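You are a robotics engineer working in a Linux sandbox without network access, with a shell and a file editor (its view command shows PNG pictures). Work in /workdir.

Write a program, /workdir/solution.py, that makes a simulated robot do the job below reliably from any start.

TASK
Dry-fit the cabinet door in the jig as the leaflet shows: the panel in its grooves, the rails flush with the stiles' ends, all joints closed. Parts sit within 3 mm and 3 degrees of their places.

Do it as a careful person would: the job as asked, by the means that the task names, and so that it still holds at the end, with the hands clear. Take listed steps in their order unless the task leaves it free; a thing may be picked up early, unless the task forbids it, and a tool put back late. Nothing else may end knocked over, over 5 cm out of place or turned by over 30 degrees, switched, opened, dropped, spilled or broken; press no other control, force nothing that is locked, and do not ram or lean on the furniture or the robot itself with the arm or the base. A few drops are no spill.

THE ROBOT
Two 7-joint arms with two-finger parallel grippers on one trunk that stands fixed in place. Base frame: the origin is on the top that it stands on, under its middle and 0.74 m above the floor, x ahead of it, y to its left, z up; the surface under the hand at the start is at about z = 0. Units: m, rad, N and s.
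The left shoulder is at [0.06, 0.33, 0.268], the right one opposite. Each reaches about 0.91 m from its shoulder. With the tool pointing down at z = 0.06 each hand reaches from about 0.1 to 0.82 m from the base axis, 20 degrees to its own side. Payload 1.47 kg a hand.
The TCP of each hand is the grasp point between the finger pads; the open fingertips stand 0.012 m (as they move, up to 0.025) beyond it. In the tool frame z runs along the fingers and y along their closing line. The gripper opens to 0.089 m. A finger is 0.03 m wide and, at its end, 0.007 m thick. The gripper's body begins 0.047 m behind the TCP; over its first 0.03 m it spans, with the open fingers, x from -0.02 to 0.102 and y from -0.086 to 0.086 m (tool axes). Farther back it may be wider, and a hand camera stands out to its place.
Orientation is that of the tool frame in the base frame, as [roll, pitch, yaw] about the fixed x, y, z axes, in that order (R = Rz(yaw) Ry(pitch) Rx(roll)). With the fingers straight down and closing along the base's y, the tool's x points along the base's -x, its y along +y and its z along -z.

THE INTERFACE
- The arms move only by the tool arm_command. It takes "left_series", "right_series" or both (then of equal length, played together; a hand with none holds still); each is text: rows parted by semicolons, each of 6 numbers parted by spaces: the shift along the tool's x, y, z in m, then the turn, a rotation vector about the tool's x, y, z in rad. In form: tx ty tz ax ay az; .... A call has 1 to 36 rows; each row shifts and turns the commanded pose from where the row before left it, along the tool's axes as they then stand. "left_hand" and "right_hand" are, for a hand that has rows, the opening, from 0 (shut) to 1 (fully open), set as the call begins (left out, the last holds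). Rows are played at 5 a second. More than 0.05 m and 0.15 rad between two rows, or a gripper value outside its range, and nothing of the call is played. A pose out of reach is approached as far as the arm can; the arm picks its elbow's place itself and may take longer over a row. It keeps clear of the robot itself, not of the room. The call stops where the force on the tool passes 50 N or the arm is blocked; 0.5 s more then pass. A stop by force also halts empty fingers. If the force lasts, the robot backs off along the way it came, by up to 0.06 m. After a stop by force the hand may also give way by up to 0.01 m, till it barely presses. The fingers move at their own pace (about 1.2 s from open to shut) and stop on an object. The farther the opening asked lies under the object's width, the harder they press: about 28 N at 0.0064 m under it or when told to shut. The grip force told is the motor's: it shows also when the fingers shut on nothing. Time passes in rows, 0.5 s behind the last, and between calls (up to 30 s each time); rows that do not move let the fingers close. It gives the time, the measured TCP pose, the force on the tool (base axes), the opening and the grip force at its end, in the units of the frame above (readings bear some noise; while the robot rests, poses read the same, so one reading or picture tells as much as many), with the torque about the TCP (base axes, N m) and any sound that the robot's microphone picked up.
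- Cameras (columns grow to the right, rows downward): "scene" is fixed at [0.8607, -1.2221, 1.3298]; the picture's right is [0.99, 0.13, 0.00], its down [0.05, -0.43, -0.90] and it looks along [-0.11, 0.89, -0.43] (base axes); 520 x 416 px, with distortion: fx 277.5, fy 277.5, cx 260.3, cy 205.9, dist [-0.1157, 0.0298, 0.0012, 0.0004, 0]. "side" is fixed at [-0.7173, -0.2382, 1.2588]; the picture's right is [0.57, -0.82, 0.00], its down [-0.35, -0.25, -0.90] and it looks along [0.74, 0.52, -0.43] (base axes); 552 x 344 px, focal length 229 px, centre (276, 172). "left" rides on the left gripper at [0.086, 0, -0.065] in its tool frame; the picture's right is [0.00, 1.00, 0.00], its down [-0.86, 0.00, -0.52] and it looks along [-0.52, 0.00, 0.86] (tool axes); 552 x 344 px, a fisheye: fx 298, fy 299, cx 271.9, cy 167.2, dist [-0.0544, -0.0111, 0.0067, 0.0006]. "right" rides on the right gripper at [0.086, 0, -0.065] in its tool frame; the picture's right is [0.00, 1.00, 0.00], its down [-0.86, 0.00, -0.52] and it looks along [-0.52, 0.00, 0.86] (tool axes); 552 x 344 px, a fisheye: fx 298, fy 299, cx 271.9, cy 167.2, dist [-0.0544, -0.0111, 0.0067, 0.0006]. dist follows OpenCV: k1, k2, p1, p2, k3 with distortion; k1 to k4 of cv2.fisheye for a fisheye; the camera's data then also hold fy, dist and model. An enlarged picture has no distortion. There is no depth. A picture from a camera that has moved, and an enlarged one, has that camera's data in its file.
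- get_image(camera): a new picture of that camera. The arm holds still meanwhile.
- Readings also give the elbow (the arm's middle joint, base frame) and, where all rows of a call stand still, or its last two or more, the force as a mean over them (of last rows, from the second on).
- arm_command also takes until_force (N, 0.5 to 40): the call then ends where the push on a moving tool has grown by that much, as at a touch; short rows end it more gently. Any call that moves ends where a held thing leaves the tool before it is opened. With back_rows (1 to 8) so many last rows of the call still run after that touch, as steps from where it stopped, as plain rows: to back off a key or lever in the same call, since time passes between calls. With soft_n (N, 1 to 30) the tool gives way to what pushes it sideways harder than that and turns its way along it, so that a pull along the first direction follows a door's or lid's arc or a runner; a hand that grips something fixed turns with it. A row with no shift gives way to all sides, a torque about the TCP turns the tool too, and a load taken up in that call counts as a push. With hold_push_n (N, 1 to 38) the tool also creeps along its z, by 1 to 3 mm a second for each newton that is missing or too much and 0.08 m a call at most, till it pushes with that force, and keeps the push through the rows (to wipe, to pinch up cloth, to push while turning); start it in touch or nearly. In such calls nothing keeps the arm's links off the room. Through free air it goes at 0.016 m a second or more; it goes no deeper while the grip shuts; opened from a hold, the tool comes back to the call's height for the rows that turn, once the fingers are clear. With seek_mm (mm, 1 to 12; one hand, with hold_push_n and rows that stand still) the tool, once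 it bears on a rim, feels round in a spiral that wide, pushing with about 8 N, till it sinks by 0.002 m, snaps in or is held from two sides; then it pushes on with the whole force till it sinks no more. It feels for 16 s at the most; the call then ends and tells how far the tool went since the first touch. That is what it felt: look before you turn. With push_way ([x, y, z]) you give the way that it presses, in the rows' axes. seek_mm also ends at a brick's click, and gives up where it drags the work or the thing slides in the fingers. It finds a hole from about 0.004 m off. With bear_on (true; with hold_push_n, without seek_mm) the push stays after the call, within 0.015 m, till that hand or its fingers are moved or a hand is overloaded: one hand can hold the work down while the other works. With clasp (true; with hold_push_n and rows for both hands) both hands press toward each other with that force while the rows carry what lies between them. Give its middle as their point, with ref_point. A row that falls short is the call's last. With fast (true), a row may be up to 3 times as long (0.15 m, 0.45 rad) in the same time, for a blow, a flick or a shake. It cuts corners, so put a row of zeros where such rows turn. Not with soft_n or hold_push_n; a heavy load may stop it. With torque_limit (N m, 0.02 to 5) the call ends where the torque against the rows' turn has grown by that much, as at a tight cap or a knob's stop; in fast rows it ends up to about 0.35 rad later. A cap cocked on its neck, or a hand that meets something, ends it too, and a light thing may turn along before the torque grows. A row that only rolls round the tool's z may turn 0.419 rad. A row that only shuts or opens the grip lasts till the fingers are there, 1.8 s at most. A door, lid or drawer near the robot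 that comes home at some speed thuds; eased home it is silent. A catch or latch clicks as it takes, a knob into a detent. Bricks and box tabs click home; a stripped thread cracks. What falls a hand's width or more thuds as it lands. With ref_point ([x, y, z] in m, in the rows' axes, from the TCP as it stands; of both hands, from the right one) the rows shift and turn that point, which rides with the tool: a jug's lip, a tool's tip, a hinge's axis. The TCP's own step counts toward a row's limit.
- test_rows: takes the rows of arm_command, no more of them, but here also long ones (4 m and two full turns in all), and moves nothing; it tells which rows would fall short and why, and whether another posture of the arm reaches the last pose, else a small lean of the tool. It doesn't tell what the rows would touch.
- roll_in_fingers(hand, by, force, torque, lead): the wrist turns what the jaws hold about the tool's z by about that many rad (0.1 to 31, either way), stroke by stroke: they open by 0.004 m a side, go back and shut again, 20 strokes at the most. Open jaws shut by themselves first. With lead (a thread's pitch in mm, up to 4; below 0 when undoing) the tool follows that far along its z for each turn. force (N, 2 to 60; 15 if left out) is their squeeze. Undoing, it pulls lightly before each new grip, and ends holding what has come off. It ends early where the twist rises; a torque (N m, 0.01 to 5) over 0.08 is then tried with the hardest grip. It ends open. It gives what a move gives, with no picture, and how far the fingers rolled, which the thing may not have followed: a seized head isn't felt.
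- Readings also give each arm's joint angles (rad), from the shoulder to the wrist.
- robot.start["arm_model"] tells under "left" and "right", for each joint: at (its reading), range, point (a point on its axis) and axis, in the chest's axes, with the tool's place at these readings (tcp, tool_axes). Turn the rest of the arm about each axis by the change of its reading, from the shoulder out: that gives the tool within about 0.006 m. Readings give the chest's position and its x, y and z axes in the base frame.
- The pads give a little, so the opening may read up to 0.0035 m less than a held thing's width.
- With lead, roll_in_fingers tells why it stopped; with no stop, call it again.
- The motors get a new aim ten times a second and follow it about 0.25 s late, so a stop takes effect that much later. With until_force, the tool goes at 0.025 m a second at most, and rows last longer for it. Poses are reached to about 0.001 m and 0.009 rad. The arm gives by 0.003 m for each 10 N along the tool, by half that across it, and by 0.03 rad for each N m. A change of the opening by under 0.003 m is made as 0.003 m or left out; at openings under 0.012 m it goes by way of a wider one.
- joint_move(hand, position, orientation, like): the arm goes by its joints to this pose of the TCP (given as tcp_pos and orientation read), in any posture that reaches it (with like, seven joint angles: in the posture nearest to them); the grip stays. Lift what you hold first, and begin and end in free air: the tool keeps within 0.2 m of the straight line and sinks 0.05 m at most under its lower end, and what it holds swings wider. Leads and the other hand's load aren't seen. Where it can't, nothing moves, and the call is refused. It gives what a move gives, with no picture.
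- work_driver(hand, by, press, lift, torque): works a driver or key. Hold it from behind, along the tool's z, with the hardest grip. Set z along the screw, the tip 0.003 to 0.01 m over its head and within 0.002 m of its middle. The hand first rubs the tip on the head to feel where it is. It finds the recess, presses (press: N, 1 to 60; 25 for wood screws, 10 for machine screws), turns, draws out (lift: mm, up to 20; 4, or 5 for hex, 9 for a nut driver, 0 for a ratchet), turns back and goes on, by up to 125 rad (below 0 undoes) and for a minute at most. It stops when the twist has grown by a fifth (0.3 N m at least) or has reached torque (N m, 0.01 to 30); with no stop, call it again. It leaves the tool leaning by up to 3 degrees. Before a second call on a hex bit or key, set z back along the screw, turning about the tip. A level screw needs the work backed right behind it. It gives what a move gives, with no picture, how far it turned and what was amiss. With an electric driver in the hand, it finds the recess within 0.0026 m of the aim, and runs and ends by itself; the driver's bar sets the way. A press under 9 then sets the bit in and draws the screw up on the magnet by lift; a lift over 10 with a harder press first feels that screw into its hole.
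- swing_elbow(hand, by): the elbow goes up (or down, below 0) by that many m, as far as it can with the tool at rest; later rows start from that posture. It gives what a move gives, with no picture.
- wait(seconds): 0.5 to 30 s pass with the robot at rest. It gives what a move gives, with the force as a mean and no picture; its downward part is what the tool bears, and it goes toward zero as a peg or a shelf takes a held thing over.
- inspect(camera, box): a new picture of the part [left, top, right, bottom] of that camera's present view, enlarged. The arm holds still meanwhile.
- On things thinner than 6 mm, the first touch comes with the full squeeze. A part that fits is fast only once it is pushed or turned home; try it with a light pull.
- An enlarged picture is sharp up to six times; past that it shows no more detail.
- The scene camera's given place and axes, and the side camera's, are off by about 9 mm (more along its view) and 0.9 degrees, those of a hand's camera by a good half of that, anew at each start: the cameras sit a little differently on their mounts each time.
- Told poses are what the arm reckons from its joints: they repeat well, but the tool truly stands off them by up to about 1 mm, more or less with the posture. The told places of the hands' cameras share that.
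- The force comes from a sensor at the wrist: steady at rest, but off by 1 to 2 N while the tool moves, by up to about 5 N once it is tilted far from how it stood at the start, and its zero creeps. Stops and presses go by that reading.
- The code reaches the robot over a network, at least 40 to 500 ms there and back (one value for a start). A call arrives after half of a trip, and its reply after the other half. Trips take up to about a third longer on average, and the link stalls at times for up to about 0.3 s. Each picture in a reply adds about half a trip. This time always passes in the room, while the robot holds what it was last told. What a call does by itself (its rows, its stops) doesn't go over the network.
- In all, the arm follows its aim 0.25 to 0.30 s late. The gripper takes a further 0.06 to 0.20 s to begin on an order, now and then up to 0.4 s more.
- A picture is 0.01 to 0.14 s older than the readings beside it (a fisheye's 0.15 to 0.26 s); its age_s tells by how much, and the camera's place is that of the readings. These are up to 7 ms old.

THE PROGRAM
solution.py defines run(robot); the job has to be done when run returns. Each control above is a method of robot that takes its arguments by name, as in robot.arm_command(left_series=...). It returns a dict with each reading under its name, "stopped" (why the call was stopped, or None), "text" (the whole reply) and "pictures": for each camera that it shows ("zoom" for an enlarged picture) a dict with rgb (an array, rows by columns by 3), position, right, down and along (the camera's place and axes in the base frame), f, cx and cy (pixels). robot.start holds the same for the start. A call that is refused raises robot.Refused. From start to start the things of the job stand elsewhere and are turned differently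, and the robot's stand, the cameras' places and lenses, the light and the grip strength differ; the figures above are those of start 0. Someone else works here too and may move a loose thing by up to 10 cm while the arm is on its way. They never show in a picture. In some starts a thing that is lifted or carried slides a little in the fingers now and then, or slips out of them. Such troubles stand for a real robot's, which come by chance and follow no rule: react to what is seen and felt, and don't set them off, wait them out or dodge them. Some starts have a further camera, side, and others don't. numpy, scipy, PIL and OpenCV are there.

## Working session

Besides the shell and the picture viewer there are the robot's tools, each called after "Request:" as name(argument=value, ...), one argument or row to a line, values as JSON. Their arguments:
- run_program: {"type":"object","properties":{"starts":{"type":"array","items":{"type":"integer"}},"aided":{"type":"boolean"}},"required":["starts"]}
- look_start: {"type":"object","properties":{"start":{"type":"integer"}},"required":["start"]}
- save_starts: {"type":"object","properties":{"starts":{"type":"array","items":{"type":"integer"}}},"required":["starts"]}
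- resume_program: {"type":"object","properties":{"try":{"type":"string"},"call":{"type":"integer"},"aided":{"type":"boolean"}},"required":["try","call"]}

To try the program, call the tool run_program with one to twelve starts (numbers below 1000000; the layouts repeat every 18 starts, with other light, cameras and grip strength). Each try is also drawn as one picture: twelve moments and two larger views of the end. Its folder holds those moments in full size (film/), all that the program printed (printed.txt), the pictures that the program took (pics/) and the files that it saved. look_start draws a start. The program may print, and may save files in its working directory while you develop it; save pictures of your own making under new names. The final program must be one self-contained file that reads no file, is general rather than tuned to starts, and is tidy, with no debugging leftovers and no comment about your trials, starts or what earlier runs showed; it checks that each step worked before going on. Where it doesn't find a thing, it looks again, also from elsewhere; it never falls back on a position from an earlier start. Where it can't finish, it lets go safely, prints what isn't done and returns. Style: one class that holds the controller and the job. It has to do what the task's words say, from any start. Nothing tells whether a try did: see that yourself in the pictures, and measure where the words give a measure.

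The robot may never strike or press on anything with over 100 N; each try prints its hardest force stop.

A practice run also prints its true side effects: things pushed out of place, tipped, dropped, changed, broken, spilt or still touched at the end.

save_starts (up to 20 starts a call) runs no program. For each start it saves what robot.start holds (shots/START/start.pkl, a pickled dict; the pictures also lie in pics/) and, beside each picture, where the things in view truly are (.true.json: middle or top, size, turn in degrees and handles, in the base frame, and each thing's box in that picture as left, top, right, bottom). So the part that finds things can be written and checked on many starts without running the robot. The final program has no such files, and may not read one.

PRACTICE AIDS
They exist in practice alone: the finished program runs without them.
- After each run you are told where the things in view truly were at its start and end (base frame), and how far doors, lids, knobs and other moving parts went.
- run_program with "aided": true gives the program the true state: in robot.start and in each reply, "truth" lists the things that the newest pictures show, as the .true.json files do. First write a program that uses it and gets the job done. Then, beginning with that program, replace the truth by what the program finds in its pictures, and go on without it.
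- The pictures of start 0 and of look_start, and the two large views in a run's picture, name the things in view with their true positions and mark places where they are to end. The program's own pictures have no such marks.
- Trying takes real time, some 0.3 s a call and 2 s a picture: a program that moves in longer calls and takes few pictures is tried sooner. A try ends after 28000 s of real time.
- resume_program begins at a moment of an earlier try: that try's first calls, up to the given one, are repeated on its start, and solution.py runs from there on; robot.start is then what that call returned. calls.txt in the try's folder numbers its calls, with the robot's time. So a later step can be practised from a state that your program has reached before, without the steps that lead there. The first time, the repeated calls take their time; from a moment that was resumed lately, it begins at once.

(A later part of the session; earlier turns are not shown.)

```bash
cd /workdir && cp backup/solution_034.py solution.py && cat src/00_head.py src/10_shape.py src/30_look.py
```

```text
"""Dry-fit a cabinet door upright in its jig: bottom stile, two rails, panel, top stile.

Poses are 4 x 4 matrices in the base frame. Lengths are in m; shapes are drawn up in mm.
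"""
import itertools
from functools import partial
from types import SimpleNamespace as Record

import cv2
import numpy as np
from scipy.spatial import ConvexHull
from scipy.spatial.distance import cdist
from scipy.spatial.transform import Rotation


def frame(shift=(0, 0, 0), turn=(0, 0, 0)):
    """Pose from a shift and a turn, given as a rotation vector or matrix."""
    pose = np.eye(4)
    pose[:3, :3] = turn if np.ndim(turn) == 2 else Rotation.from_rotvec(turn).as_matrix()
    pose[:3, 3] = shift
    return pose


def motion(pose):
    """Shift and rotation vector of a pose, or of a stack of poses."""
    turn = Rotation.from_matrix(pose[..., :3, :3]).as_rotvec()
    return np.concatenate([pose[..., :3, 3], turn], -1)


def moved(pose, points):
    """Points carried by a pose, or by each of a stack of poses."""
    return points @ np.swapaxes(pose[..., :3, :3], -1, -2) + pose[..., None, :3, 3]


def length(vectors):
    return np.sqrt(np.einsum('...i,...i', vectors, vectors))


def unit(vectors):
    return vectors / (length(vectors)[..., None] + 1e-12)


inverse = np.linalg.inv


class DoorFitter:
    OTHER = {'left': 'right', 'right': 'left'}
    DOWN = np.diag([-1.0, 1, -1])
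    SHEET = frame([0, -0.0965, 0.007], [-np.pi / 6, 0, 0])
    # How far a fit may shift and turn a thing, a camera on its mount, or the camera for one view.
    ON_BENCH = np.array([0.01, 0.01, 0, 0, 0, 0.05])
    LOOSE = np.array([0.005, 0.005, 0.005, 0.1, 0.1, 0.1])
    AT_HAND = np.array([0.001, 0.001, 0.001, 0.001, 0.001, 0.001])
    IN_GRIP = np.array([0.004, 0.0005, 0.004, 0.004, 0.08, 0.004])
    ON_MOUNT = np.array([0.006, 0.006, 0.012, 0.012, 0.012, 0.012])
    IN_VIEW = np.array([0.0015, 0.0015, 0.0015, 0.005, 0.005, 0.005])

    def __init__(self, robot):
        self.robot, self.state, self.troubles = robot, robot.start, (RuntimeError, robot.Refused)
        self.random = np.random.default_rng(0)
        self.hand_shapes, self.at_rest, self.relooks, self.bench_views = {}, None, 0, []
        self.arms = {hand: self.build_arm(hand) for hand in self.OTHER}
        self.jig = Record(name='jig', shape=self.jig_shape(), pose=None)
        self.wall = Record(name='rod over the left arm', shape=self.room_shape(), pose=None)
        self.leaflet = Record(name='leaflet', shape=self.leaflet_shape(), pose=None)
        self.bench = Record(shape=self.shape([self.block(0, 800, -700, 800, -50, 0)], 0.5), pose=np.eye(4))
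        self.door_height, self.last_seen = 0.11, None
        self.boards = {hand: Record(shape=shape, pose=None) for hand, shape in zip(('right', 'left'), self.board_shapes())}
        self.stile, self.rail, self.panel = self.part_kinds()
        self.loose, self.fitted = [], []
        # The parts' places in the leaflet's order, and the heights over them at which a part is lined up.
        seats = [('bottom stile', self.stile, frame([0, 0, 0.0485]), [0.095]),
                 ('first rail', self.rail, frame([0.0918, 0, 0.115]), [0.048, 0.014]),
                 ('second rail', self.rail, frame([-0.0918, 0, 0.115], [0, 0, np.pi]), [0.048, 0.014]),
                 ('panel', self.panel, frame([0, 0, 0.114]), [0.099]),
                 ('top stile', self.stile, frame([0, 0, 0.1815], [np.pi, 0, 0]), [0.015])]
        self.seats = [Record(name=name, kind=kind, in_jig=pose, stages=stages, part=None) for name, kind, pose, stages in seats]

    # ------------------------------------------------------------------ shapes

    @staticmethod
    def prism(outline, axis, low, high):
        """The two end faces of a convex outline drawn out along an axis."""
        return np.array([np.insert(np.array(outline, float), axis, end, axis=1) for end in (low, high)]) / 1000

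    def block(self, x0, x1, y0, y1, z0, z1):
        return self.prism([(x0, y0), (x1, y0), (x1, y1), (x0, y1)], 2, z0, z1)

    def shape(self, prisms, step=0.004):
        """A solid of prisms: its faces' planes and points along its sharp edges, with their directions."""
        planes = [np.unique(ConvexHull(p.reshape(-1, 3)).equations.round(7), axis=0) for p in prisms]
        points, ways = [], []
        for ends in prisms:
            for a, b in [*zip(*ends), *zip(ends.reshape(-1, 3), np.roll(ends, 1, 1).reshape(-1, 3))]:
                count = max(1, round(length(b - a) / step))
                points += list(np.linspace(a, b, 2 * count + 1)[1::2])
                ways += [unit(b - a)] * count
        shape = Record(planes=planes, corners=np.vstack([p.reshape(-1, 3) for p in prisms]))
        points, ways = np.array(points), np.array(ways)
        across = unit(np.cross(ways, [0.53, 0.61, 0.59]))
        angles = np.linspace(0, 2 * np.pi, 72, endpoint=False)[:, None, None]
        ring = points + 2e-4 * (np.cos(angles) * across + np.sin(angles) * np.cross(ways, across))
        filled = (self.depth(shape, ring) < 1e-6).mean(0)
        sharp = (np.abs(filled - 0.5) > 0.03) & (filled < 0.97)
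        shape.points, shape.ways = points[sharp], ways[sharp]
        shape.low, shape.high = shape.corners.min(0), shape.corners.max(0)
        return shape

    @staticmethod
    def depth(shape, points):
        """How far points lie outside a shape, at least; negative inside."""
        flat = points.reshape(-1, 3).T
        return np.min([(p[:, :3] @ flat + p[:, 3:]).max(0) for p in shape.planes], 0).reshape(points.shape[:-1])

    @staticmethod
    def hidden(thing, eye, points):
        """Which points the thing hides from the eye."""
        local = moved(inverse(thing.pose), np.vstack([eye, points]))
        hidden = np.zeros(len(points), bool)
        for planes in thing.shape.planes:
            rate = planes[:, :3] @ (local[1:] - local[0]).T + 1e-12
            cut = -(planes[:, :3] @ local[0] + planes[:, 3] + 2e-4)[:, None] / rate
            hidden |= np.where(rate < 0, cut, 0).max(0) < np.where(rate > 0, cut, 1).min(0)
        return hidden

    def jig_shape(self):
        """Steel plate, wooden base, two end posts and four cheeks; x runs along the door."""
        prisms = [self.block(-145, 145, -70, 70, 0, 8), self.block(-145, 145, -50, 50, 8, 20)]
        for a in (1, -1):
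            post = np.array([(121, 20), (145, 20), (145, 110), (125, 110), (121, 102)])
            cheek = np.array([(10, 20), (40, 20), (40, 50), (13, 50), (10, 45.7)])
            prisms.append(self.prism(post * [a, 1], 1, -19, 19))
            prisms += [self.prism(cheek * [b, 1], 0, 50 * a, 110 * a) for b in (1, -1)]
        return self.shape(prisms, 0.006)

    def board_shapes(self):
        """The two boards on which the parts were laid out; their slots run along x."""
        signs = (1, -1)
        cleats = [self.block(70 * a, 110 * a, y * b, (y + 9) * b, 9, 21) for a in signs for b in signs for y in (14.5, 46.5)]
        strips = [self.block(-90, 90, y * b, (y + 11.5) * b, 9, 23) for b in signs for y in (29.5, 49)]
        return (self.shape([self.block(-130, 130, -75, 75, 0, 9), *cleats], 0.006),
                self.shape([self.block(-95, 95, -85, 85, 0, 9), *strips], 0.006))

    def part_kinds(self):
        """The door's parts about their middles, standing as in the jig. A stile's groove is up, a rail's toward -x."""
        tenons = [(3.1, 45), (1.8, 47.3), (-1.8, 47.3), (-3.1, 45), (-3.1, -45), (-1.8, -47.3), (1.8, -47.3), (3.1, -45)]
        stile = [self.block(-120, 120, -9.5, 9.5, -28.5, 18.5)]
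        rail = [self.block(-18.5, 28.5, -9.5, 9.5, -38, 38), self.prism(tenons, 0, -18.5, 28.5)]
        for b in (1, -1):
            stile.append(self.block(-120, 120, 3.55 * b, 9.5 * b, 18.5, 28.5))
            rail.append(self.block(-28.5, -18.5, 3.55 * b, 9.5 * b, -38, 38))
        panel = [self.block(-71.7, 71.7, -2.7, 2.7, -46.7, 46.7)]
        same, about_x, about_y, about_z = [frame(turn=turn) for turn in np.pi * np.eye(4, 3, -1)]
        by_a_tenon = [frame([0, 0, z]) @ turn for z in (0, 0.01, -0.01) for turn in (same, about_z)]
        by_a_lip = [frame([0, y, 0]) @ turn for y in (0, 0.0065, -0.0065) for turn in (same, about_x)]
        return (self.kind('stile', stile, (240, 19, 57), [same, about_z], by_a_lip, [(x, 0, 28.5) for x in range(-110, 111, 10)]),
                self.kind('rail', rail, (57, 19, 76), [same, about_x], by_a_tenon, [(-28.5, 0, z) for z in range(-33, 34, 3)]),
                self.kind('panel', panel, (144, 6, 94), [same, about_x, about_y, about_z], [same], []))

    def kind(self, name, prisms, size, alike, confused, groove):
        """A kind of part, with points along its groove's mouth.

        alike are the turns that leave it unchanged, confused the moves that leave it looking much the same.
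        """
        shape = self.shape(prisms)
        marks = [np.linspace(-half, half, 2 * int(half / 0.016) + 3)[1::2] for half in shape.high]
        shape.filling, shape.groove = np.array(list(itertools.product(*marks))), np.reshape(groove, (-1, 3)) / 1000
        kind = Record(name=name, shape=shape, size=np.array(size) / 1000, alike=np.array(alike), confused=np.array(confused))
        kind.grasps = self.grasps(kind)
        return kind

    def room_shape(self):
        """The bench top's front and right edges, and the rod with its plate on the wall stud, from the stud's foot."""
        ring = np.array([(8.6 * np.cos(a), 460 + 8.6 * np.sin(a)) for a in np.arange(16) * np.pi / 8])
        shape = self.shape([self.block(100, 702, -1080, 143, -1, 0), self.block(-25, 25, 3, 8, 420, 500),
                            self.prism(ring[::4], 1, -375, 3), self.prism(ring, 1, -375.5, -375)], 0.012)
        real = (np.abs(shape.points[:, 0] - 0.1) > 1e-4) & (shape.points[:, 1] < 0.14)
        shape.points, shape.ways = shape.points[real], shape.ways[real]
        return shape

    def leaflet_shape(self):
        """The sheet, leaning back toward +y, with its two printed frames."""
        blocks = [self.block(-209, 209, 0, 1, 0, 299), self.block(-200, 200, -0.4, 0, 7.5, 137.5),
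                  self.block(-200, 200, -0.4, 0, 138.5, 268)]
        return self.shape([moved(self.SHEET, block) for block in blocks], 0.012)

    @staticmethod
    def fingertip(opening):
        """How far the fingertips stand beyond the TCP: the fingers swing on parallel links."""
        return np.sqrt(0.055 ** 2 - (opening / 2 - 0.009) ** 2) - 0.030

    def hand_shape(self, opening):
        """Fingers, their links, the gripper's body and the camera, in the tool frame."""
        key = round(opening * 500)
        if key not in self.hand_shapes:
            tip = 1000 * self.fingertip(opening)
            finger = np.array([(0, 0), (7, 0), (33, -56), (33, -68), (0, -68)]) + [key, tip]
            prisms = [self.prism(finger * [a, 1], 0, -15.5, 15.5) for a in (1, -1)]
            prisms += [self.block(-20, 20, -key / 2 - 64, key / 2 + 64, -90, -45),
                       self.block(-40, 40, -52, 52, -200, -77), self.block(40, 103, -20, 20, -120, -46),
                       self.block(-75, -40, -25, 25, -125, -77)]
            self.hand_shapes[key] = self.shape(prisms, 0.005)
        return self.hand_shapes[key]

    def hand(self, hand):
        return Record(shape=self.hand_shape(self.state[hand + '_grip_width']), pose=self.tool(hand))

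    # ------------------------------------------------------------------ looking

    def picture(self, hand, target, half_angle):
        """An enlarged picture from a hand's camera, centred on a point."""
        if self.state is not self.at_rest:
            self.state = self.at_rest = self.robot.wait(seconds=0.5)
        x, y, z = moved(inverse(self.tool(hand)), np.array([target]))[0] - [0.086, 0, -0.065]
        ray = unit(np.array([y, -0.855 * x - 0.518 * z, -0.518 * x + 0.855 * z]))
        half = min(298 * half_angle, 166)
        middle = np.clip([272, 167] + 298 * np.arccos(ray[2]) * unit(ray[:2]), half, np.array([552, 344]) - half)
        box = [int(v) for v in np.r_[middle - half, middle + half]]
        return self.make_view(hand, self.robot.inspect(camera=hand, box=box)['pictures']['zoom'])

    def aim(self, hand, target, offsets, upright=False):
        """Bring a camera to target + the first offset that it can reach, facing the target. Returns whether it could.

        With upright the camera leads on the far side of the hand, so that views from all round also roll it round.
        """
        now = self.joints(hand)
        for offset in offsets:
            ray = unit(-offset)
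            across = unit(np.cross([1e-3, 0, 1], ray))
            facing = frame(target + offset, np.c_[np.cross(across, ray), across, ray])
            best, least = None, np.inf
            for roll in np.arange(-3, 5) * np.pi / 4:
                tool = facing @ frame(turn=[0, 0, roll]) @ frame(turn=[0, 0.33, 0]) @ frame([-0.086, 0, 0.065])
                posture, cost = self.posture_for(hand, tool)
                if posture is not None:
                    cost += 3 * abs(roll) if upright else length(posture - now)
                    best, least = (posture, cost) if cost < least else (best, least)
            if best is not None:
                self.travel(hand, best)
                return True
        return False

    def change_of_view(self):
        """A turn about the vertical, so that each new look after a failure is from somewhere else."""
        return frame(turn=[0, 0, 0.55 * np.sin(1.9 * self.relooks)])[:3, :3]

    def views_of(self, hand, target, offsets, half_angle=0.5, upright=False):
        """Pictures of a point from about these offsets, as far as the hand gets there."""
        views, spreads = [], np.array([0, 0.1, 0.1, 0.15, 0.15, 0.2, 0.2, 0.25, 0.3, 0.3, 0.4, 0.4])
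        for offset in np.array(offsets) @ self.change_of_view():
            near = offset + self.random.normal(0, length(offset), (12, 3)) * [1, 1, 0.4] * spreads[:, None]
            if self.aim(hand, np.array(target, float), near, upright):
                views.append(self.picture(hand, target, half_angle))
        if len(views) < min(2, len(offsets) - 1):
            raise RuntimeError(f'the {hand} hand cannot get its camera into place')
        return views
```

```bash
cd /workdir && cat src/40_fit.py src/45_find.py
```

```text
    # ------------------------------------------------------------------ measuring

    def make_view(self, hand, picture):
        axes = Rotation.from_matrix(np.c_[picture['right'], picture['down'], picture['along']]).as_matrix()
        tone = cv2.GaussianBlur(np.log(picture['rgb'].astype(np.float32) + 20), (0, 0), 0.8)
        peer = self.OTHER[hand]
        middles, radii = self.body(peer, self.joints(peer))
        balls = np.unique(np.c_[middles[0, :6].reshape(-1, 3), radii[:6].ravel()], axis=0)
        fingers = Record(shape=Record(planes=self.hand(hand).shape.planes[:2]), pose=self.tool(hand))
        return Record(arm=self.arms[hand], told=frame(picture['position'], axes), pose=np.eye(4), tone=tone,
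                      focal=picture['f'], centre=np.array([picture['cx'], picture['cy']]) - 0.5,
                      hands=[fingers, self.hand(peer)], balls=balls, edges={})

    @staticmethod
    def camera(view):
        """Where the camera truly was: as told, corrected for its mount and for this one view."""
        return view.told @ view.arm.mount.pose @ view.pose

    def pixels(self, view, points):
        local = moved(inverse(self.camera(view)), points)
        return view.centre + view.focal * local[..., :2] / np.maximum(local[..., 2:], 1e-3)

    def visible(self, view, points, things):
        """Which points lie in the picture and behind neither these things nor the robot."""
        eye, pixels = self.camera(view)[:3, 3], self.pixels(view, points)
        seen = np.all((pixels > 5) & (pixels < np.array(view.tone.shape[1::-1]) - 6), 1)
        for thing in [*things, *view.hands]:
            seen[seen] = ~self.hidden(thing, eye, points[seen])
        rays, balls = points[seen] - eye, view.balls[:, :3] - eye
        along = unit(rays) @ balls.T
        hit = (length(balls) ** 2 - along ** 2 < view.balls[:, 3] ** 2) & (along > 0) & (along < length(rays)[:, None])
        seen[seen] = ~hit.any(1)
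        return seen

    def match(self, view, thing, chosen, reach):
        """For edge points of a thing: the edge's normal in the picture, and offset and strength of the nearest step.

        Reach and offset count in units of a pixel or, from close by, of the width of an eased edge.
        """
        points = moved(thing.pose, thing.shape.points[chosen])
        pixels = self.pixels(view, points)
        along = unit(self.pixels(view, points + 1e-3 * thing.shape.ways[chosen] @ thing.pose[:3, :3].T) - pixels)
        normal = along[:, ::-1] * [-1, 1]
        slack = np.hypot(0.9, 4e-4 * view.focal / length(points - self.camera(view)[:3, 3]).mean())
        reach = reach * slack
        marks = np.arange(-np.ceil(reach) - 2, np.ceil(reach) + 3)
        grid = (pixels[:, None] + marks[:, None] * normal[:, None]).astype(np.float32)
        along = along[:, None].astype(np.float32)
        profile = sum(cv2.remap(view.tone, grid + k * along, None, cv2.INTER_LINEAR, borderMode=cv2.BORDER_REPLICATE)
                      for k in (-3, -1.5, 0, 1.5, 3)) / 5
        slope = length(profile[:, 2:] - profile[:, :-2]) / 2
        before, at, after = slope[:, :-2], slope[:, 1:-1], slope[:, 2:]
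        peak = (at >= before) & (at > after) & (at > 0.012)
        offsets = marks[2:-2] + peak * 0.5 * (before - after) / np.minimum(before - 2 * at + after, -1e-9)
        strength = peak * np.minimum(at / 0.05, 1)
        best = np.arange(len(points)), (strength * np.exp(-0.5 * (offsets / (0.6 * reach)) ** 2)).argmax(1)
        return normal / slack, offsets[best] / slack, strength[best]

    def adjust(self, things, views, free, reaches, others=()):
        """Shift poses till the things' edges lie on the pictures' edges, looking less far each round.

        free lists (record, leeway of its six degrees of freedom); a record is a thing, a view or a camera mount.
        """
        leeway = np.concatenate([spread for _, spread in free]) + 1e-9
        total = np.zeros(len(leeway))
        for turn, reach in enumerate(reaches):
            if turn % 3 == 0:
                pairs = [(view, thing, self.visible(view, moved(thing.pose, thing.shape.points), [*things, *others]))
                         for view in views for thing in things]
            rows = []
            for view, thing, seen in pairs:
                if not seen.any():
                    continue
                normal, offset, weight = self.match(view, thing, seen, reach)
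                into = inverse(self.camera(view)) @ thing.pose
                own = thing.shape.points[seen]
                local = moved(into, own)
                slope = np.c_[normal, -np.sum(normal * local[:, :2], 1) / local[:, 2]] * view.focal / local[:, 2:]
                by_thing = np.c_[slope @ into[:3, :3], np.cross(own, slope @ into[:3, :3])]
                by_camera = -np.c_[slope, np.cross(local, slope)]
                blocks = [by_thing if who is thing else by_camera * (who is view or who is view.arm.mount)
                          for who, _ in free]
                rows.append(np.column_stack([*blocks, offset, weight]))
            if not rows:
                return
            rows = np.vstack(rows)
            slopes, offsets, step = rows[:, :-2], rows[:, -2], np.zeros(len(leeway))
            for width in (1, 0.5, 0.3, 0.25):
                weighted = slopes.T * rows[:, -1] ** 2 / (1 + ((offsets - slopes @ step) / (width * reach)) ** 2)
                weighted /= reach ** 2
                step = np.linalg.solve(weighted @ slopes + np.diag(leeway ** -2.0),
                                       weighted @ offsets - total / leeway ** 2)
            total += step
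            for (who, _), change in zip(free, step.reshape(-1, 6)):
                who.pose = who.pose @ frame(change[:3], change[3:])

    def tally(self, thing, views, others):
        """For each direction of a thing's edges: how many points the pictures bear out, and how many are visible."""
        hits, counts = np.zeros((2, 3))
        for view in views:
            seen = self.visible(view, moved(thing.pose, thing.shape.points), [thing, *others])
            if seen.any():
                _, offset, strength = self.match(view, thing, seen, 3)
                hits += strength * np.exp(-0.5 * (offset / 1.2) ** 2) @ thing.shape.ways[seen] ** 2
                counts += np.sum(thing.shape.ways[seen] ** 2, 0)
        return hits, counts

    def support(self, thing, views, others=()):
        """The share of a thing's visible edges that the pictures bear out; short edges count for more than their length."""
        hits, counts = self.tally(thing, views, others)
        return np.average(hits / (counts + 2), weights=np.sqrt(counts + 0.1))

    def evidence(self, part, views, others):
        """What speaks for a part's pose, to be weighed against another: edges found or missed, and shade in its groove."""
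        hits, counts = self.tally(part, views, others)
        total, lines = np.sum(hits - 0.45 * counts), moved(part.pose, part.shape.groove + [[[0, y, 0]] for y in (0, 0.0065, -0.0065)])
        for view in views:
            seen = self.visible(view, lines.reshape(-1, 3), [part, *others]).reshape(3, -1).all(0)
            if seen.any():
                pixels = self.pixels(view, lines[:, seen]).astype(np.float32)
                groove, *lips = cv2.remap(view.tone[..., 0], pixels, None, cv2.INTER_LINEAR)
                total += 12 * np.sum(np.clip(np.minimum(*lips) - groove, -0.2, 0.3) - 0.06)
        return total

    @staticmethod
    def edge_map(view, blur):
        """At half size and for eight directions: how near a pixel is to an edge that runs that way."""
        if blur not in view.edges:
            gx, gy = (cv2.Sobel(view.tone, cv2.CV_32F, k, 1 - k, scale=1 / 8) for k in (1, 0))
            xx, xy, yy = (cv2.GaussianBlur((a * b).sum(2), (0, 0), 1) for a, b in ((gx, gx), (gx, gy), (gy, gy)))
            angle, strength = np.arctan2(-2 * xy, yy - xx), np.sqrt(np.hypot(2 * xy, yy - xx))
            ridge = cv2.Canny((gx * 4000).astype(np.int16), (gy * 4000).astype(np.int16), 36, 60, L2gradient=True) > 0
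            maps = []
            for k in range(8):
                aligned, nearness = ridge & (np.cos(angle - k * np.pi / 4) > 0.8), 0
                for level in (0.015, 0.04):
                    away = cv2.distanceTransform(np.uint8(~(aligned & (strength > level))), cv2.DIST_L2, 3)[::2, ::2]
                    nearness = nearness + 0.5 * np.exp(-0.5 * np.minimum(away / blur, 9) ** 2)
                maps.append(np.pad(nearness[1:-1, 1:-1], 1))
            view.edges[blur] = np.array(maps)
        return view.edges[blur]

    def on_edges(self, view, points, ways, blur):
        """How well edge points with their directions fall on the picture's edges, from 0 to 1."""
        edges, pixels = self.edge_map(view, blur), self.pixels(view, points)
        along = self.pixels(view, points + 1e-3 * ways) - pixels
        direction = np.rint(np.arctan2(along[..., 1], along[..., 0]) * 8 / np.pi).astype(int) % 8
        cell = np.clip(np.rint(pixels / 2), 0, np.array(edges.shape[:0:-1]) - 1).astype(int)
        return edges[direction, cell[..., 1], cell[..., 0]]

    @staticmethod
    def places(xs, ys, yaws):
        """A grid of poses on the bench."""
        poses = np.tile([frame(turn=[0, 0, yaw]) for yaw in yaws], (len(xs), len(ys), 1, 1, 1))
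        poses[..., 0, 3], poses[..., 1, 3] = np.reshape(xs, (-1, 1, 1)), np.reshape(ys, (-1, 1))
        return poses.reshape(-1, 4, 4)

    def search(self, thing, views, places, leeway, others=()):
        """Put a thing at the best of these places, or leave it near its own; returns how well the pictures bear it out."""
        usual, scores = Record(shape=thing.shape, pose=places.mean(0) if thing.pose is None else thing.pose), 0
        for view in views:
            seen = self.visible(view, moved(usual.pose, thing.shape.points), [*others] + [usual] * (thing.pose is not None))
            if thing.pose is None:
                seen &= ~self.hidden(Record(shape=thing.shape, pose=np.eye(4)), [0, 0, 9], thing.shape.points)
            sample = self.random.permutation(np.flatnonzero(seen))[:min(seen.sum() // 3, 50)]
            points, ways = thing.shape.points[sample], thing.shape.ways[sample]
            scores = scores + np.concatenate([
                self.on_edges(view, moved(some, points), ways @ some[:, :3, :3].transpose(0, 2, 1), 5).sum(1)
                for some in np.array_split(places, len(places) // 2000 + 1)])
        starts, found = [] if thing.pose is None else [thing.pose], []
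        apart = max(0.01, length(thing.shape.high - thing.shape.low) / 35)
        for _ in range(6):
            starts.append(places[scores.argmax()])
            scores[length(moved(places - starts[-1], thing.shape.corners[:8])).max(1) < apart] = 0
        for thing.pose in starts:
            self.adjust([thing], views, [(thing, leeway)], (8, 6, 4, 3, 2, 2), others)
            found.append((self.support(thing, views, others), thing.pose))
        quality, thing.pose = max(found, key=lambda entry: entry[0] + 0.03 * (entry is found[0]))
        return quality

    def find_steel_plate(self, views):
        """The place where two dark grey strips flank a wooden base."""
        grid = np.stack(np.meshgrid(np.arange(0, 1, 0.005), np.arange(-0.6, 0.6, 0.005), 0.008, indexing='ij'), -1)
        steel = 0
        for view in views:
            usual = np.median(view.tone, (0, 1))
            grey = view.tone[..., 0] - view.tone[..., 2] < usual[0] - usual[2] - 0.22
            dark = view.tone[..., 1] < usual[1] - 0.2
            layers = np.dstack([grey & dark, grey]).astype(np.float32)
            steel = steel + cv2.remap(layers, self.pixels(view, grid[:, :, 0]).astype(np.float32), None, cv2.INTER_LINEAR)
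        steel = cv2.GaussianBlur(steel, (0, 0), 1)
        places = self.places(np.arange(0.33, 0.68, 0.008), np.arange(-0.25, 0.3, 0.008), np.arange(0, np.pi, 0.05))
        scores = 0
        for y, layer, sign in ((0.06, 0, 1), (-0.06, 0, 1), (0, 1, -1), (0.09, 0, -0.5), (-0.09, 0, -0.5)):
            cell = np.rint(moved(places, np.linspace([-0.135, y, 0], [0.135, y, 0], 10)) / 0.005).astype(int)
            scores = scores + sign * steel[cell[..., 0], cell[..., 1] + 120, layer].sum(1)
        return places[scores.argmax()]

    # ------------------------------------------------------------------ finding the parts

    def things(self, *but):
        """Everything known to stand on the bench."""
        things = [self.jig, self.leaflet, *self.boards.values(), *self.loose, *self.fitted]
        return [thing for thing in things if thing.pose is not None and not any(thing is other for other in but)]

    def sight_lines(self, view):
        """The straight edges of a picture: their ends in pixels, and the rays through these."""
        grey = np.uint8(np.clip(150 + 130 * (view.tone[..., 1] - np.median(view.tone[..., 1])), 0, 255))
        ends = cv2.createLineSegmentDetector(quant=1.0).detect(grey)[0].reshape(-1, 2, 2)
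        camera, ends = self.camera(view), ends[np.argsort(-length(ends[:, 1] - ends[:, 0]))]
        rays = np.dstack([(ends - view.centre) / view.focal, np.ones((len(ends), 2))]) @ camera[:3, :3].T
        off_leaflet = ~self.hidden(self.leaflet, camera[:3, 3], camera[:3, 3] + rays.mean(1))
        return ends[off_leaflet][:260], rays[off_leaflet][:260]

    def edges_in_space(self, views):
        """Straight edges over the bench that two pictures agree on, best first: [edge, end, 3]."""
        found = []
        for (a, (_, rays)), (b, (ends, far)) in itertools.permutations([(v, self.sight_lines(v)) for v in views], 2):
            eye, planes = self.camera(a)[:3, 3], unit(np.cross(far[:, 0], far[:, 1]))
            ranges = planes @ (self.camera(b)[:3, 3] - eye) / (rays @ planes.T + 1e-12)
            heights = eye[2] + ranges * rays[..., 2:]
            crossing = np.abs(unit(np.cross(rays[:, 0], rays[:, 1])) @ planes.T) < 0.985
            i, j = np.nonzero(crossing & np.all((heights > -0.003) & (heights < 0.17), 1))
            edges, span = eye + ranges[i, :, j, None] * rays[i], ends[j, 1:] - ends[j, :1]
            low, high = np.sort(np.sum((self.pixels(b, edges) - ends[j, :1]) * span, 2) / length(span) ** 2).T
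            shared = (np.minimum(high, 1) - np.maximum(low, 0)) / (np.maximum(high, 1) - np.minimum(low, 0))
            found.append(np.c_[edges.reshape(-1, 6), shared][shared > 0.4])
        found = np.vstack(found)
        edges = found[:, :6].reshape(-1, 2, 3)
        points, ways = np.linspace(edges[:, 0], edges[:, 1], 7)[1:-1], unit(edges[:, 1] - edges[:, 0])
        scores = found[:, 6] + sum(np.minimum(2 * self.on_edges(view, points, ways, 2), 1).mean(0) ** 2 for view in views)
        return edges[np.argsort(-scores)[:3000]]

    @staticmethod
    def corners(edges):
        """Where two edges meet at a right angle: the corner, its three directions and how far both edges reach."""
        middles, ways, spans = edges.mean(1), unit(edges[:, 1] - edges[:, 0]), length(edges[:, 1] - edges[:, 0])
        i, j = np.nonzero((np.abs(ways @ ways.T) < 0.12) & (spans[:, None] > spans) & (cdist(middles, middles) < 0.2))
        apart = middles[j] - middles[i]
        first, second = -np.sum(apart * ways[i], 1), np.sum(apart * ways[j], 1)
        u, v = ways[i] * np.sign(first)[:, None], ways[j] * np.sign(second)[:, None]
        w = unit(np.cross(u, v))
        middle, half = np.abs(np.c_[first, second]), np.c_[spans[i], spans[j]] / 2
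        meet = (np.abs(np.sum(apart * w, 1)) < 0.003) & np.all((middle - half > -0.004) & (middle - half < 0.03), 1)
        return (middles[i] - middle[:, :1] * u)[meet], np.stack([u, np.cross(w, u), w], 2)[meet], (middle + half)[meet]

    @staticmethod
    def level_corners(edges):
        """The same for both ends of each level edge, taken for the top edge of a part that stands or lies."""
        edges = edges[np.abs(unit(edges[:, 1] - edges[:, 0])[:, 2]) < 0.2]
        edges = np.r_[edges, edges[:, ::-1]]
        spans, u = length(edges[:, 1] - edges[:, 0]), unit(edges[:, 1] - edges[:, 0])
        w = unit(np.cross(u, [0, 0, -1]))
        return edges[:, 0], np.stack([u, np.cross(w, u), w], 2), np.c_[spans, spans * np.nan]

    def guesses(self, kind, edges, views):
        """Poses that put a part's corner on one of the edges' corners, the likeliest distinct ones."""
        origins, ways, spans = map(np.concatenate, zip(self.corners(edges), self.level_corners(edges)))
        poses = []
        for order, side in itertools.product(itertools.permutations(range(3)), (1, -1)):
            size = kind.size[list(order)]
            fits = ~np.any((spans > size[:2] + 0.005) | (spans < 0.3 * size[:2]), 1)
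            some = np.tile(np.eye(4), (fits.sum(), 1, 1))
            some[:, :3, order] = ways[fits]
            some[:, :3, 1] *= np.linalg.det(some)[:, None]
            some[:, :3, 3] = origins[fits] + ways[fits] @ (size * [1, 1, side] / 2)
            poses.append(some)
        poses = np.concatenate(poses)
        poses = poses[poses[:, 2, 3] - np.abs(poses[:, 2, :3]) @ kind.size / 2 > -0.006]
        cells = np.c_[poses[:, :3, 3] / 0.003, np.abs(poses[:, :3, :3]).reshape(-1, 9) / 0.08].round()
        poses = poses[np.unique(cells, axis=0, return_index=True)[1]]
        signs = np.array([np.roll([along, a, b], axis) for axis in range(3) for a in (1, -1) for b in (1, -1)
                          for along in ((-0.75, -0.25, 0.25, 0.75) if axis != 1 else (0,))])
        points, faces = moved(poses, signs * kind.size / 2), np.trunc(signs)
        along = (faces == 0) @ poses[:, :3, :3].transpose(0, 2, 1)
        scores = 0
        for view in views:
            eyes = moved(inverse(poses), self.camera(view)[None, :3, 3])
            seen = np.any(eyes * faces > kind.size / 2, 2)
            scores = scores + (seen * self.on_edges(view, points, along, 2)).sum(1) / seen.sum(1)
        chosen = []
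        while len(chosen) < 8 and scores.max(initial=0) > 0:
            chosen.append(poses[scores.argmax()])
            scores[np.abs(moved(inverse(chosen[-1]), points) / (kind.size / 2 + 0.005)).max((1, 2)) < 1] = 0
        return chosen

    def redness(self, part, views, others):
        """The share of a part's visible bulk that is redder than the bench, as the door's wood is."""
        points, votes = moved(part.pose, part.shape.filling), [np.zeros(1)]
        for view in views:
            column, row = np.rint(self.pixels(view, points[self.visible(view, points, others)])).astype(int).T
            red = cv2.blur(view.tone[..., 0] - view.tone[..., 1], (5, 5))
            votes.append(np.clip((red[row, column] - np.median(red[::8, ::8])) / 0.04, 0, 1))
        return np.concatenate(votes).mean()

    def settle(self, part, views, starts, reaches):
        """Fit a loose part from each of these poses and keep the best fit. The views give a little, as the arm does."""
        fits, others = [], self.things(part)
        for part.pose in starts:
            self.adjust([part], views, [(part, self.LOOSE)] + [(view, self.IN_VIEW / 4) for view in views], reaches, others)
            fits.append((self.evidence(part, views, others), self.support(part, views, others), part.pose))
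            for view in views:
                view.pose = np.eye(4)
        _, part.quality, part.pose = max(fits, key=lambda fit: fit[0])
        part.quality *= 0.4 + 0.6 * self.redness(part, views, others)

    def room_between(self, shape, poses, things):
        """The least gap between a shape, at any of these poses, and the things; negative where they overlap."""
        least, poses = 0.05, np.reshape(poses, (-1, 4, 4))
        for thing in things:
            into = inverse(thing.pose) @ poses
            for solid, points in ((thing.shape, moved(into, shape.points)), (shape, moved(inverse(into), thing.shape.points))):
                near = np.all((points > solid.low - 0.02) & (points < solid.high + 0.02), -1)
                least = self.depth(solid, points[near]).min(initial=least)
        return least

    def find_parts(self, views, wanted):
        """Add to the loose parts those of the wanted kinds that the pictures show."""
        edges = self.edges_in_space(views)
        for kind in wanted:
            for thing in self.things():
                edges = edges[self.depth(thing.shape, moved(inverse(thing.pose), edges)).max(1) > 0.0025]
            guesses = self.guesses(kind, edges[:900], views) + [seat.pose for seat in self.seats if seat.kind is kind]
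            parts = [Record(kind=kind, shape=kind.shape, pose=pose) for pose in guesses
                     if self.room_between(kind.shape, pose, self.things()) > -0.005]
            for part in parts:
                self.settle(part, views, part.pose @ kind.confused[:2], (5, 4, 3, 3, 2, 2))
            print('   find', kind.name, sorted([round(float(p.quality), 2) for p in parts])[::-1][:3])  #D
            parts = [part for part in parts if part.quality > 0.54]
            self.loose += sorted(parts, key=lambda part: -part.quality)[:1]

    def find_board(self, hand, views):
        board, side = self.boards[hand], np.arange(0.1, 0.58, 0.007) * (1 if hand == 'left' else -1)
        if board.pose is not None:
            self.adjust([board], views, [(board, self.ON_BENCH)], (8, 6, 4, 3, 2, 2), self.things(board))
        if board.pose is None or self.support(board, views, self.things(board)) < 0.4:
            board.pose, places = None, self.places(np.arange(0.38, 0.62, 0.007), side, np.arange(0, np.pi, 0.06))
            if self.search(board, views, places, self.ON_BENCH, self.things()) < 0.3:
                board.pose = None

    def survey(self, middle, with_board):
        """Look over a piece of the bench from four sides; forget what is no longer there and note what is."""
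        hand, side = ('left', 1) if middle[1] > 0.1 else ('right', -1)
        self.park(self.OTHER[hand])
        views = self.views_of(hand, [*middle, 0.03], half_angle=0.55, offsets=[
            (0.03, 0.21 * side, 0.4), (0.22, 0, 0.4), (0.01, -0.22 * side, 0.4), (-0.13, -0.04 * side, 0.44)])
        self.loose = [part for part in self.loose if length(part.pose[:2, 3] - middle) > 0.2]
        if with_board:
            self.find_board(hand, views)
        wanted = [self.stile, self.stile, self.panel, self.rail, self.rail]
        for part in self.loose + self.fitted:
            del wanted[[kind is part.kind for kind in wanted].index(True)]
        self.find_parts(views, wanted)

    def find_missing_parts(self):
        """Look for parts that are not accounted for: where one was last seen, then all over the bench."""
        places = [(0.49, 0.37), (0.5, -0.25), (0.5, 0.05), (0.36, 0.3), (0.36, -0.3), (0.56, 0.46), (0.56, -0.4), (0.36, 0)]
        bench = self.wall.pose[:2, 3] - [0, 0.52]
        if self.last_seen is not None:
            places.insert(0, np.clip(self.last_seen - bench, (0.36, -0.4), (0.56, 0.46)))
            places.sort(key=lambda place: length(bench + place - self.last_seen))
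        for place in places:
            if len(self.loose + self.fitted) < len(self.seats):
                self.survey(bench + place, with_board=abs(place[1]) > 0.2)

    def examine(self, part):
        """Take a close look at a loose part from three sides, above all for where its groove is."""
        hand, middle = 'left' if part.pose[1, 3] > 0.05 else 'right', part.pose[:3, 3]
        self.park(self.OTHER[hand])
        views = self.views_of(hand, middle, [(0, -0.19, 0.29), (0.17, 0, 0.3), (0, 0.19, 0.29)],
                              half_angle=0.18 + length(part.kind.size))
        before = part.pose  #D
        self.settle(part, views, part.pose @ part.kind.confused, (12, 8, 6, 4, 3, 2, 2))
        print('   examine', part.kind.name, round(part.quality, 2), mm(inverse(before) @ part.pose))  #D
        if part.quality < 0.45:
            self.forget(part)
            raise RuntimeError(f'the {part.kind.name} is no longer where it was')

    def forget(self, part):
        self.loose, self.last_seen = [other for other in self.loose if other is not part], part.pose[:2, 3]
```

```bash
cd /workdir && cat src/50_grasp.py src/80_run.py; cat dev/t_groove2.py; cat dev/off.py
```

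```text
    # ------------------------------------------------------------------ choosing grasps

    def grasps(self, kind):
        """The ways to pinch a part, in its own frame: one list for each turn of the hand."""
        half, families = kind.size / 2, []
        pad = np.array(list(itertools.product(np.linspace(-0.013, 0.013, 7), [0], np.linspace(-0.033, -0.001, 17))))
        marks = [np.linspace(-h, h, 2 * round(h / np.clip(h / 4, 0.003, 0.02)) + 1) for h in half]
        for axis, angle, roll in itertools.product(np.flatnonzero(half < 0.04), np.arange(24) * np.pi / 12, (1, -1)):
            closing, width = np.eye(3)[axis], kind.size[axis]
            along = frame(turn=angle * closing)[:3, (axis + 1) % 3]
            turn, family = np.c_[np.cross(roll * closing, along), roll * closing, along], []
            for tip in itertools.product(*[[0] if k == axis else marks[k] for k in range(3)]):
                pose, touch = frame(tip - along * self.fingertip(width), turn), moved(frame(tip, turn), pad)
                touch = touch[np.all(np.abs(touch) < half, 1)]
                x, _, z = moved(inverse(pose), kind.shape.points[::3]).T
                if len(touch) > 0.16 * len(pad) and not np.any((z < -0.033) & (x > -0.04) & (x < 0.115)):
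                    family.append(Record(pose=pose, width=width, by_faces=axis == 1, touch=touch.mean(0),
                                         cost=2 * len(pad) / len(touch) + along @ tip))
            families += [family] if family else []
        return families

    def crowding(self, grasp, pose, things):
        """How closely the hand passes the things on its way to a grasp, at the opening that suits best."""
        way = np.array([pose @ grasp.pose @ frame([0, 0, -back]) for back in (0, 0.02, 0.045)])
        shut = [self.room_between(self.hand_shape(grasp.width), way[0], [thing]) for thing in things]
        best = np.inf, grasp.width
        for opening in np.minimum(grasp.width + np.array([0.026, 0.016, 0.008]), 0.089) if min(shut) > 0.001 else ():
            rooms = np.minimum(shut, [self.room_between(self.hand_shape(opening), way, [thing]) for thing in things])
            rooms = np.r_[rooms, (opening - grasp.width) / 2]
            cost = np.sum(np.maximum(0.008 - rooms, 0) ** 2) / 0.002 ** 2
            if rooms.min() > 0.001 and cost < best[0]:
                best = cost, opening
        return best

    def holds(self, part, poses, things, by_faces):
        """The ways in which a hand can come down to the part at each of these poses, the easiest first."""
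        holds = []
        for family in part.kind.grasps:
            leans = np.array([np.arccos(np.clip(-(pose @ family[0].pose)[2, 2], -1, 1)) for pose in poses])
            if leans.max() > 0.9 or (by_faces and not family[0].by_faces):
                continue
            costs = [grasp.cost + (length(poses[-1][:2, :3] @ grasp.touch) / 0.025) ** 2 for grasp in family]
            least, best = np.inf, None
            for k in np.argsort(costs):
                if costs[k] < least:
                    crowding, openings = zip(*(self.crowding(family[k], pose, things) for pose in poses))
                    if costs[k] + sum(crowding) < least:
                        least, best = costs[k] + sum(crowding), dict(grasp=family[k], openings=openings)
            for hand in self.arms if best else ():
                postures, efforts = zip(*(self.posture_for(hand, *self.way_down(part, pose, best['grasp']),
                                                           other=self.arms[self.OTHER[hand]].rest) for pose in poses))
                if sum(efforts) < np.inf:
                    holds.append(Record(hand=hand, postures=postures, **best,
                                        cost=least + 6 * leans @ leans + 0.5 * sum(efforts) + length(postures[0] - postures[-1])))
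        return sorted(holds, key=lambda hold: hold.cost)

    def way_down(self, part, pose, grasp):
        """Two tool poses: with the part lifted clear of all the work, and with the part at this pose."""
        lowest = moved(pose, part.shape.corners)[:, 2].min()
        near_door = length(pose[:2, 3] - self.jig.pose[:2, 3]) < 0.25
        height = max((self.door_height if near_door else 0.11) + 0.035 - lowest, 0.03)
        return [frame([0, 0, height]) @ pose @ grasp.pose, pose @ grasp.pose]

    def meeting(self, part, giver, taker):
        """The postures in which one hand offers a part and the other is about to take it: low, and not over the door."""
        grasps = {hold.hand: hold.grasp.pose for hold in (giver, taker)}
        facing = Rotation.align_vectors([0, 1, 0], grasps['right'][:3, 2] - grasps['left'][:3, 2])[0].as_matrix()
        places = np.array([[0.49, self.jig.pose[1, 3] + y, z] for y in (0, 0.12, -0.12, 0.22, -0.22) for z in (0.2, 0.25, 0.3)])
        risks = 60 * places[:, 2] - 40 * np.minimum(self.distance(self.work_space()[1], places * [1, 1, 0]), 0.12)
        least, best = np.inf, None
        self.arms[giver.hand].load = Record(shape=part.shape, in_hand=inverse(giver.grasp.pose))
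        for k, yaw, roll in itertools.product(np.argsort(risks), (0, 0.5, -0.5), np.arange(12) * np.pi / 6):
            pose = frame(places[k], [0, 0, yaw]) @ frame(turn=[0, roll, 0]) @ frame(turn=facing)
            offer, tool = pose @ giver.grasp.pose, pose @ taker.grasp.pose
            if max(offer[2, 2], tool[2, 2]) > 0.2 or risks[k] + 4 > least:
                continue
            posture, cost = self.posture_for(giver.hand, offer, other=self.arms[taker.hand].rest)
            cost += risks[k] + (0 if posture is None else length(posture - giver.postures[0]))
            if cost < least and self.room_between(self.hand_shape(0.05), tool, self.things()) > 0.03:
                before, effort = self.posture_for(taker.hand, tool @ frame([0, 0, -0.12]), tool, other=posture)
                cost += effort + (0 if before is None else length(before - taker.postures[-1]))
                if cost < least:
                    least, best = cost, (posture, before)
        self.arms[giver.hand].load = None
        return best

    def choose_holds(self, part, seat):
        """How to bring a part to its seat: the hold that lifts it, the hold that sets it in and, if they differ, their meeting."""
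        def ranked(*first):
            holds = [Record(goal=seat.pose @ turn, **vars(hold)) for turn in part.kind.alike
                     for hold in self.holds(part, [*first, seat.pose @ turn], things, True)]
            return sorted(holds, key=lambda hold: hold.cost)

        things = [self.bench, *self.things(part)]
        plans = [(hold.cost, hold, hold) for hold in ranked(part.pose)[:1]]
        takers = ranked() if not plans or plans[0][0] > 30 else []
        for hand in self.arms:
            for taker in [hold for hold in takers if hold.hand == hand][:4]:
                in_the_way = Record(shape=self.hand_shape(taker.openings[0]), pose=part.pose @ taker.grasp.pose)
                givers = [hold for hold in self.holds(part, [part.pose], [in_the_way, *things], False) if hold.hand != hand]
                plans += [(giver.cost + taker.cost + 15, giver, taker) for giver in givers[:2]]
        for _, giver, taker in sorted(plans, key=lambda plan: plan[0]):
            meeting = None if giver is taker else self.meeting(part, giver, taker)
            if giver is taker or meeting:
                return giver, taker, meeting
        return None, None, None

    # ------------------------------------------------------------------ the job

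    def persist(self, step, *arguments):
        """Take a step, three times at most."""
        for tries_left in (2, 1, 0):
            try:
                return step(*arguments)
            except self.troubles as trouble:
                if not tries_left:
                    raise
                print(f'Setback: {trouble}.')
                self.relooks += 1

    def lay_out_seats(self):
        for seat in self.seats:
            seat.pose = self.jig.pose @ seat.in_jig
            self.note_door(seat, seat.part)

    def fill(self, seat):
        """Bring a part into a seat, for choice the one that stands most nearly as it is needed."""
        parts = [part for part in self.loose if part.kind is seat.kind]
        for part in sorted(parts, key=lambda part: -(seat.pose @ part.kind.alike @ inverse(part.pose))[:, 2, 2].max()):
            self.examine(part)
            if self.apart(part, seat.pose)[0] < 0.0025:
                self.forget(part)
                return self.note_door(seat, part)
            giver, taker, meeting = self.choose_holds(part, seat)
            print(self.robot.n, seat.name, giver and show(giver, part.pose), meeting and show(taker, taker.goal))  #D
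            if giver:
                self.fetch(part, giver, taker, meeting)
                return self.set_in(seat, taker)
        if not any(part.kind is self.panel and self.stand_up(part) or self.drag(part) for part in parts):
            self.loose = []
            raise RuntimeError(f'no {seat.kind.name} can be grasped')
        return self.clear_hands()

    def clear_hands(self):
        """Both hands up, empty and open."""
        hands = [hand for hand, arm in self.arms.items() if arm.rest is not None]
        for hand in sorted(hands, key=lambda hand: self.arms[hand].load is not None):
            self.rise(hand)
            if self.arms[hand].load:
                self.put_down(hand)
            self.grip(hand, 0.089)
            self.park(hand)

    def assemble(self):
        """Fill the seats in their order, and take stock again after each setback."""
        setbacks, upset = 0, False
        for _ in range(45):
            try:
                if upset:
                    self.clear_hands()
                if self.fitted and upset or len(self.fitted) == len(self.seats):
                    self.check_door()
                upset, empty = False, [seat for seat in self.seats if not seat.part]
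                if not empty:
                    return
                self.find_missing_parts()
                self.fill(empty[0])
            except self.troubles as trouble:
                print(self.robot.n, end=' ')  #D
                print(f'Setback: {trouble}.')
                setbacks, upset, self.relooks = setbacks + 1, True, self.relooks + 1
                if setbacks > 8:  #D
                    raise  #D
                if setbacks > 15:
                    raise

    def run(self):
        try:
            self.get_ready()
            self.lay_out_seats()
            self.assemble()
        except self.troubles as trouble:
            print(f'Giving up: {trouble}.')
        try:
            self.clear_hands()
        except self.troubles as trouble:
            print(f'The hands are not clear: {trouble}.')
        missing = [seat.name for seat in self.seats if not seat.part]
        print(f'Not fitted: {", ".join(missing)}.' if missing else 'The door is dry-fitted.')
from off import *
from multiprocessing import Pool
NAME={'stile':'grooved stile','rail':'tenoned rail','panel':'panel'}
def one(run):
    out=[]; f,P=replay(run,0); k=0
    while k<len(P) and (run,k)!=('033_start101',107):
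        if 'examine' not in P[k]['stack']: k+=1; continue
        j=k
        while j<len(P) and j<k+3 and 'examine' in P[j]['stack']: j+=1
        if j<len(P) and P[k]['truth']:
            unsnap(f,P[j]['snap']); after=[p.pose for p in f.loose]; unsnap(f,P[k]['snap'])
            ps=[p for p in f.loose if not any(np.allclose(p.pose,a) for a in after) and p.kind is not f.panel]
            if len(ps)==1:
                p=ps[0]; V=[view(f,c) for c in P[k:j]]; E=[]; ev=DoorFitter.evidence
                f.evidence=lambda *a: E.append(ev(f,*a)) or E[-1]
                f.settle(p,V,p.pose@p.kind.confused,(12,8,6,4,3,2,2))
                T=[t['centre'] for c in P[k:j] for t in c['truth'] if NAME[p.kind.name] in t['name']]
                out.append((run,k,p.kind.name,round(float(p.quality),2),round(abs(max(E[0::2])-max(E[1::2]))),round(1000*float(min([length(p.pose[:3,3]-t) for t in T],default=1)),1)))
        k=j
    return out
runs=[os.path.basename(r) for r in sorted(glob.glob('/workdir/runs/03[1239]_start*'))]
with Pool(2) as pool: res=sum(pool.map(one,runs,1),[])
print(len(res))
for i,s in ((3,1),(4,1),(5,-1)): print(sorted(res,key=lambda r:s*r[i])[:8])
import sys,types,glob,pickle,time,os; sys.path.insert(0,'/workdir/dev')
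import numpy as np, cv2
from mont import mont
np.set_printoptions(precision=4,suppress=True,linewidth=200)
files=sorted(glob.glob('/workdir/src/*.py')); src=''.join(open(f).read() for f in files)
if '__init__' not in src: src+=open('/workdir/dev/stub.py').read()
open(f'/tmp/core{os.getpid()}','w').write(src); os.replace(f'/tmp/core{os.getpid()}','/tmp/core.py'); sys.path.insert(0,'/tmp'); from core import *
def fitter(n=14): return DoorFitter(Record(Refused=KeyError,start=pickle.load(open(f'/workdir/shots/{n}/start.pkl','rb'))))
def load(run,f=None):
    f=f or fitter(); V=[]
    for c in pickle.load(open(f'/workdir/runs/{run}/pics.pkl','rb')):
        if c is None: V.append(None); continue
        if 'state' in c: f.state=c['state']
        else:
            f.state=dict(f.state)
            for h,q in c['q'].items():
                T=f.forward(h,q)[0][0]; f.state.update({h+'_joint angles':q,h+'_tcp_pos':T[:3,3],h+'_orientation':Rotation.from_matrix(T[:3,:3]).as_euler('xyz')})
        v=f.make_view(c['hand'],c); v.rgb=c['rgb']; v.c=c; V.append(v)
    return f,V
def draw(f,v,things,scale=1.5):
    im=cv2.resize(v.rgb[:,:,::-1],None,fx=scale,fy=scale,interpolation=cv2.INTER_CUBIC)
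    for t in things:
        X=moved(t.pose,t.shape.points)
        for p in (f.pixels(v,X[f.visible(v,X,things)])+.5)*scale-.5: cv2.circle(im,(int(p[0]*16),int(p[1]*16)),14,(255,0,0),-1,cv2.LINE_AA,4)
    return im
def calib(f,V,hand='right'):
    f.jig.pose=f.find_steel_plate(V); f.adjust([f.jig],V,[(f.jig,f.ON_BENCH),(f.arms[hand].mount,[.006,.006,.012,.012,.012,.012])],(20,16,16,12,12,8,8,6,4,3,2,2))
def ray(f,v,u,w):
    C=f.camera(v); return C[:3,3],unit(C[:3,:3]@np.r_[(np.array([u,w])-v.centre)/v.focal,1])
def tri(R):
    A=sum(np.eye(3)-np.outer(d,d) for o,d in R); return np.linalg.solve(A,sum((np.eye(3)-np.outer(d,d))@o for o,d in R))
def rect(f,v,o,a,b,m,n):
    g=np.array(o)+np.arange(m)[None,:,None]*np.array(a)+np.arange(n)[:,None,None]*np.array(b)
    return cv2.remap(v.rgb[:,:,::-1],f.pixels(v,g).astype(np.float32),None,cv2.INTER_CUBIC)
NAMES='column loose door mast head rod stud lamp far far2 back leaflet peer'.split()
def worst(f,h,q,**k):
    g=f.gaps(h,q,**k)[0]; n=len(NAMES); return [(int(i//n),NAMES[i%n],round(float(g[i]),3)) for i in np.argsort(g)[:2]]
def tag(V,*t): return [v for v in V if v.c['tag'] in t]
RUNS={n:f'018_start{n}' for n in (0,12)}|{n:f'019_start{n}' for n in (1,2,3,5,7,9,11,13)}|{n:f'020_start{n}' for n in (4,6,8,10,15,16,17,41)}
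def ready(n):
    f,V=load(RUNS[n],fitter(n)); f.views_of=lambda h,*a,**k:tag(V,'jig' if h=='right' else 'jigleft'); f.find_jig(); f.bv=f.bench_views; f.calibrate('left',f.jig.pose); f.lay_out_seats(); return f,V
def truth(n,name=''):
    import json
    T={}
    for p in glob.glob(f'/workdir/shots/{n}/pics/*.true.json'):
        for t in json.load(open(p))['things']: T[t['name']+str(t['centre'])]=t
    return [t for t in T.values() if name in t['name']]
exec(open('/workdir/dev/watch.py').read())
def replay(run,k):
    P=pickle.load(open(f'/workdir/runs/{run}/pics.pkl','rb')); f=fitter(); f.state=P[k]['state']; unsnap(f,P[k]['snap']); return f,P
def view(f,c):
    s=f.state; f.state=c['state']; v=f.make_view(c['hand'],c); v.rgb=c['rgb']; v.c=c; f.state=s; return v
```

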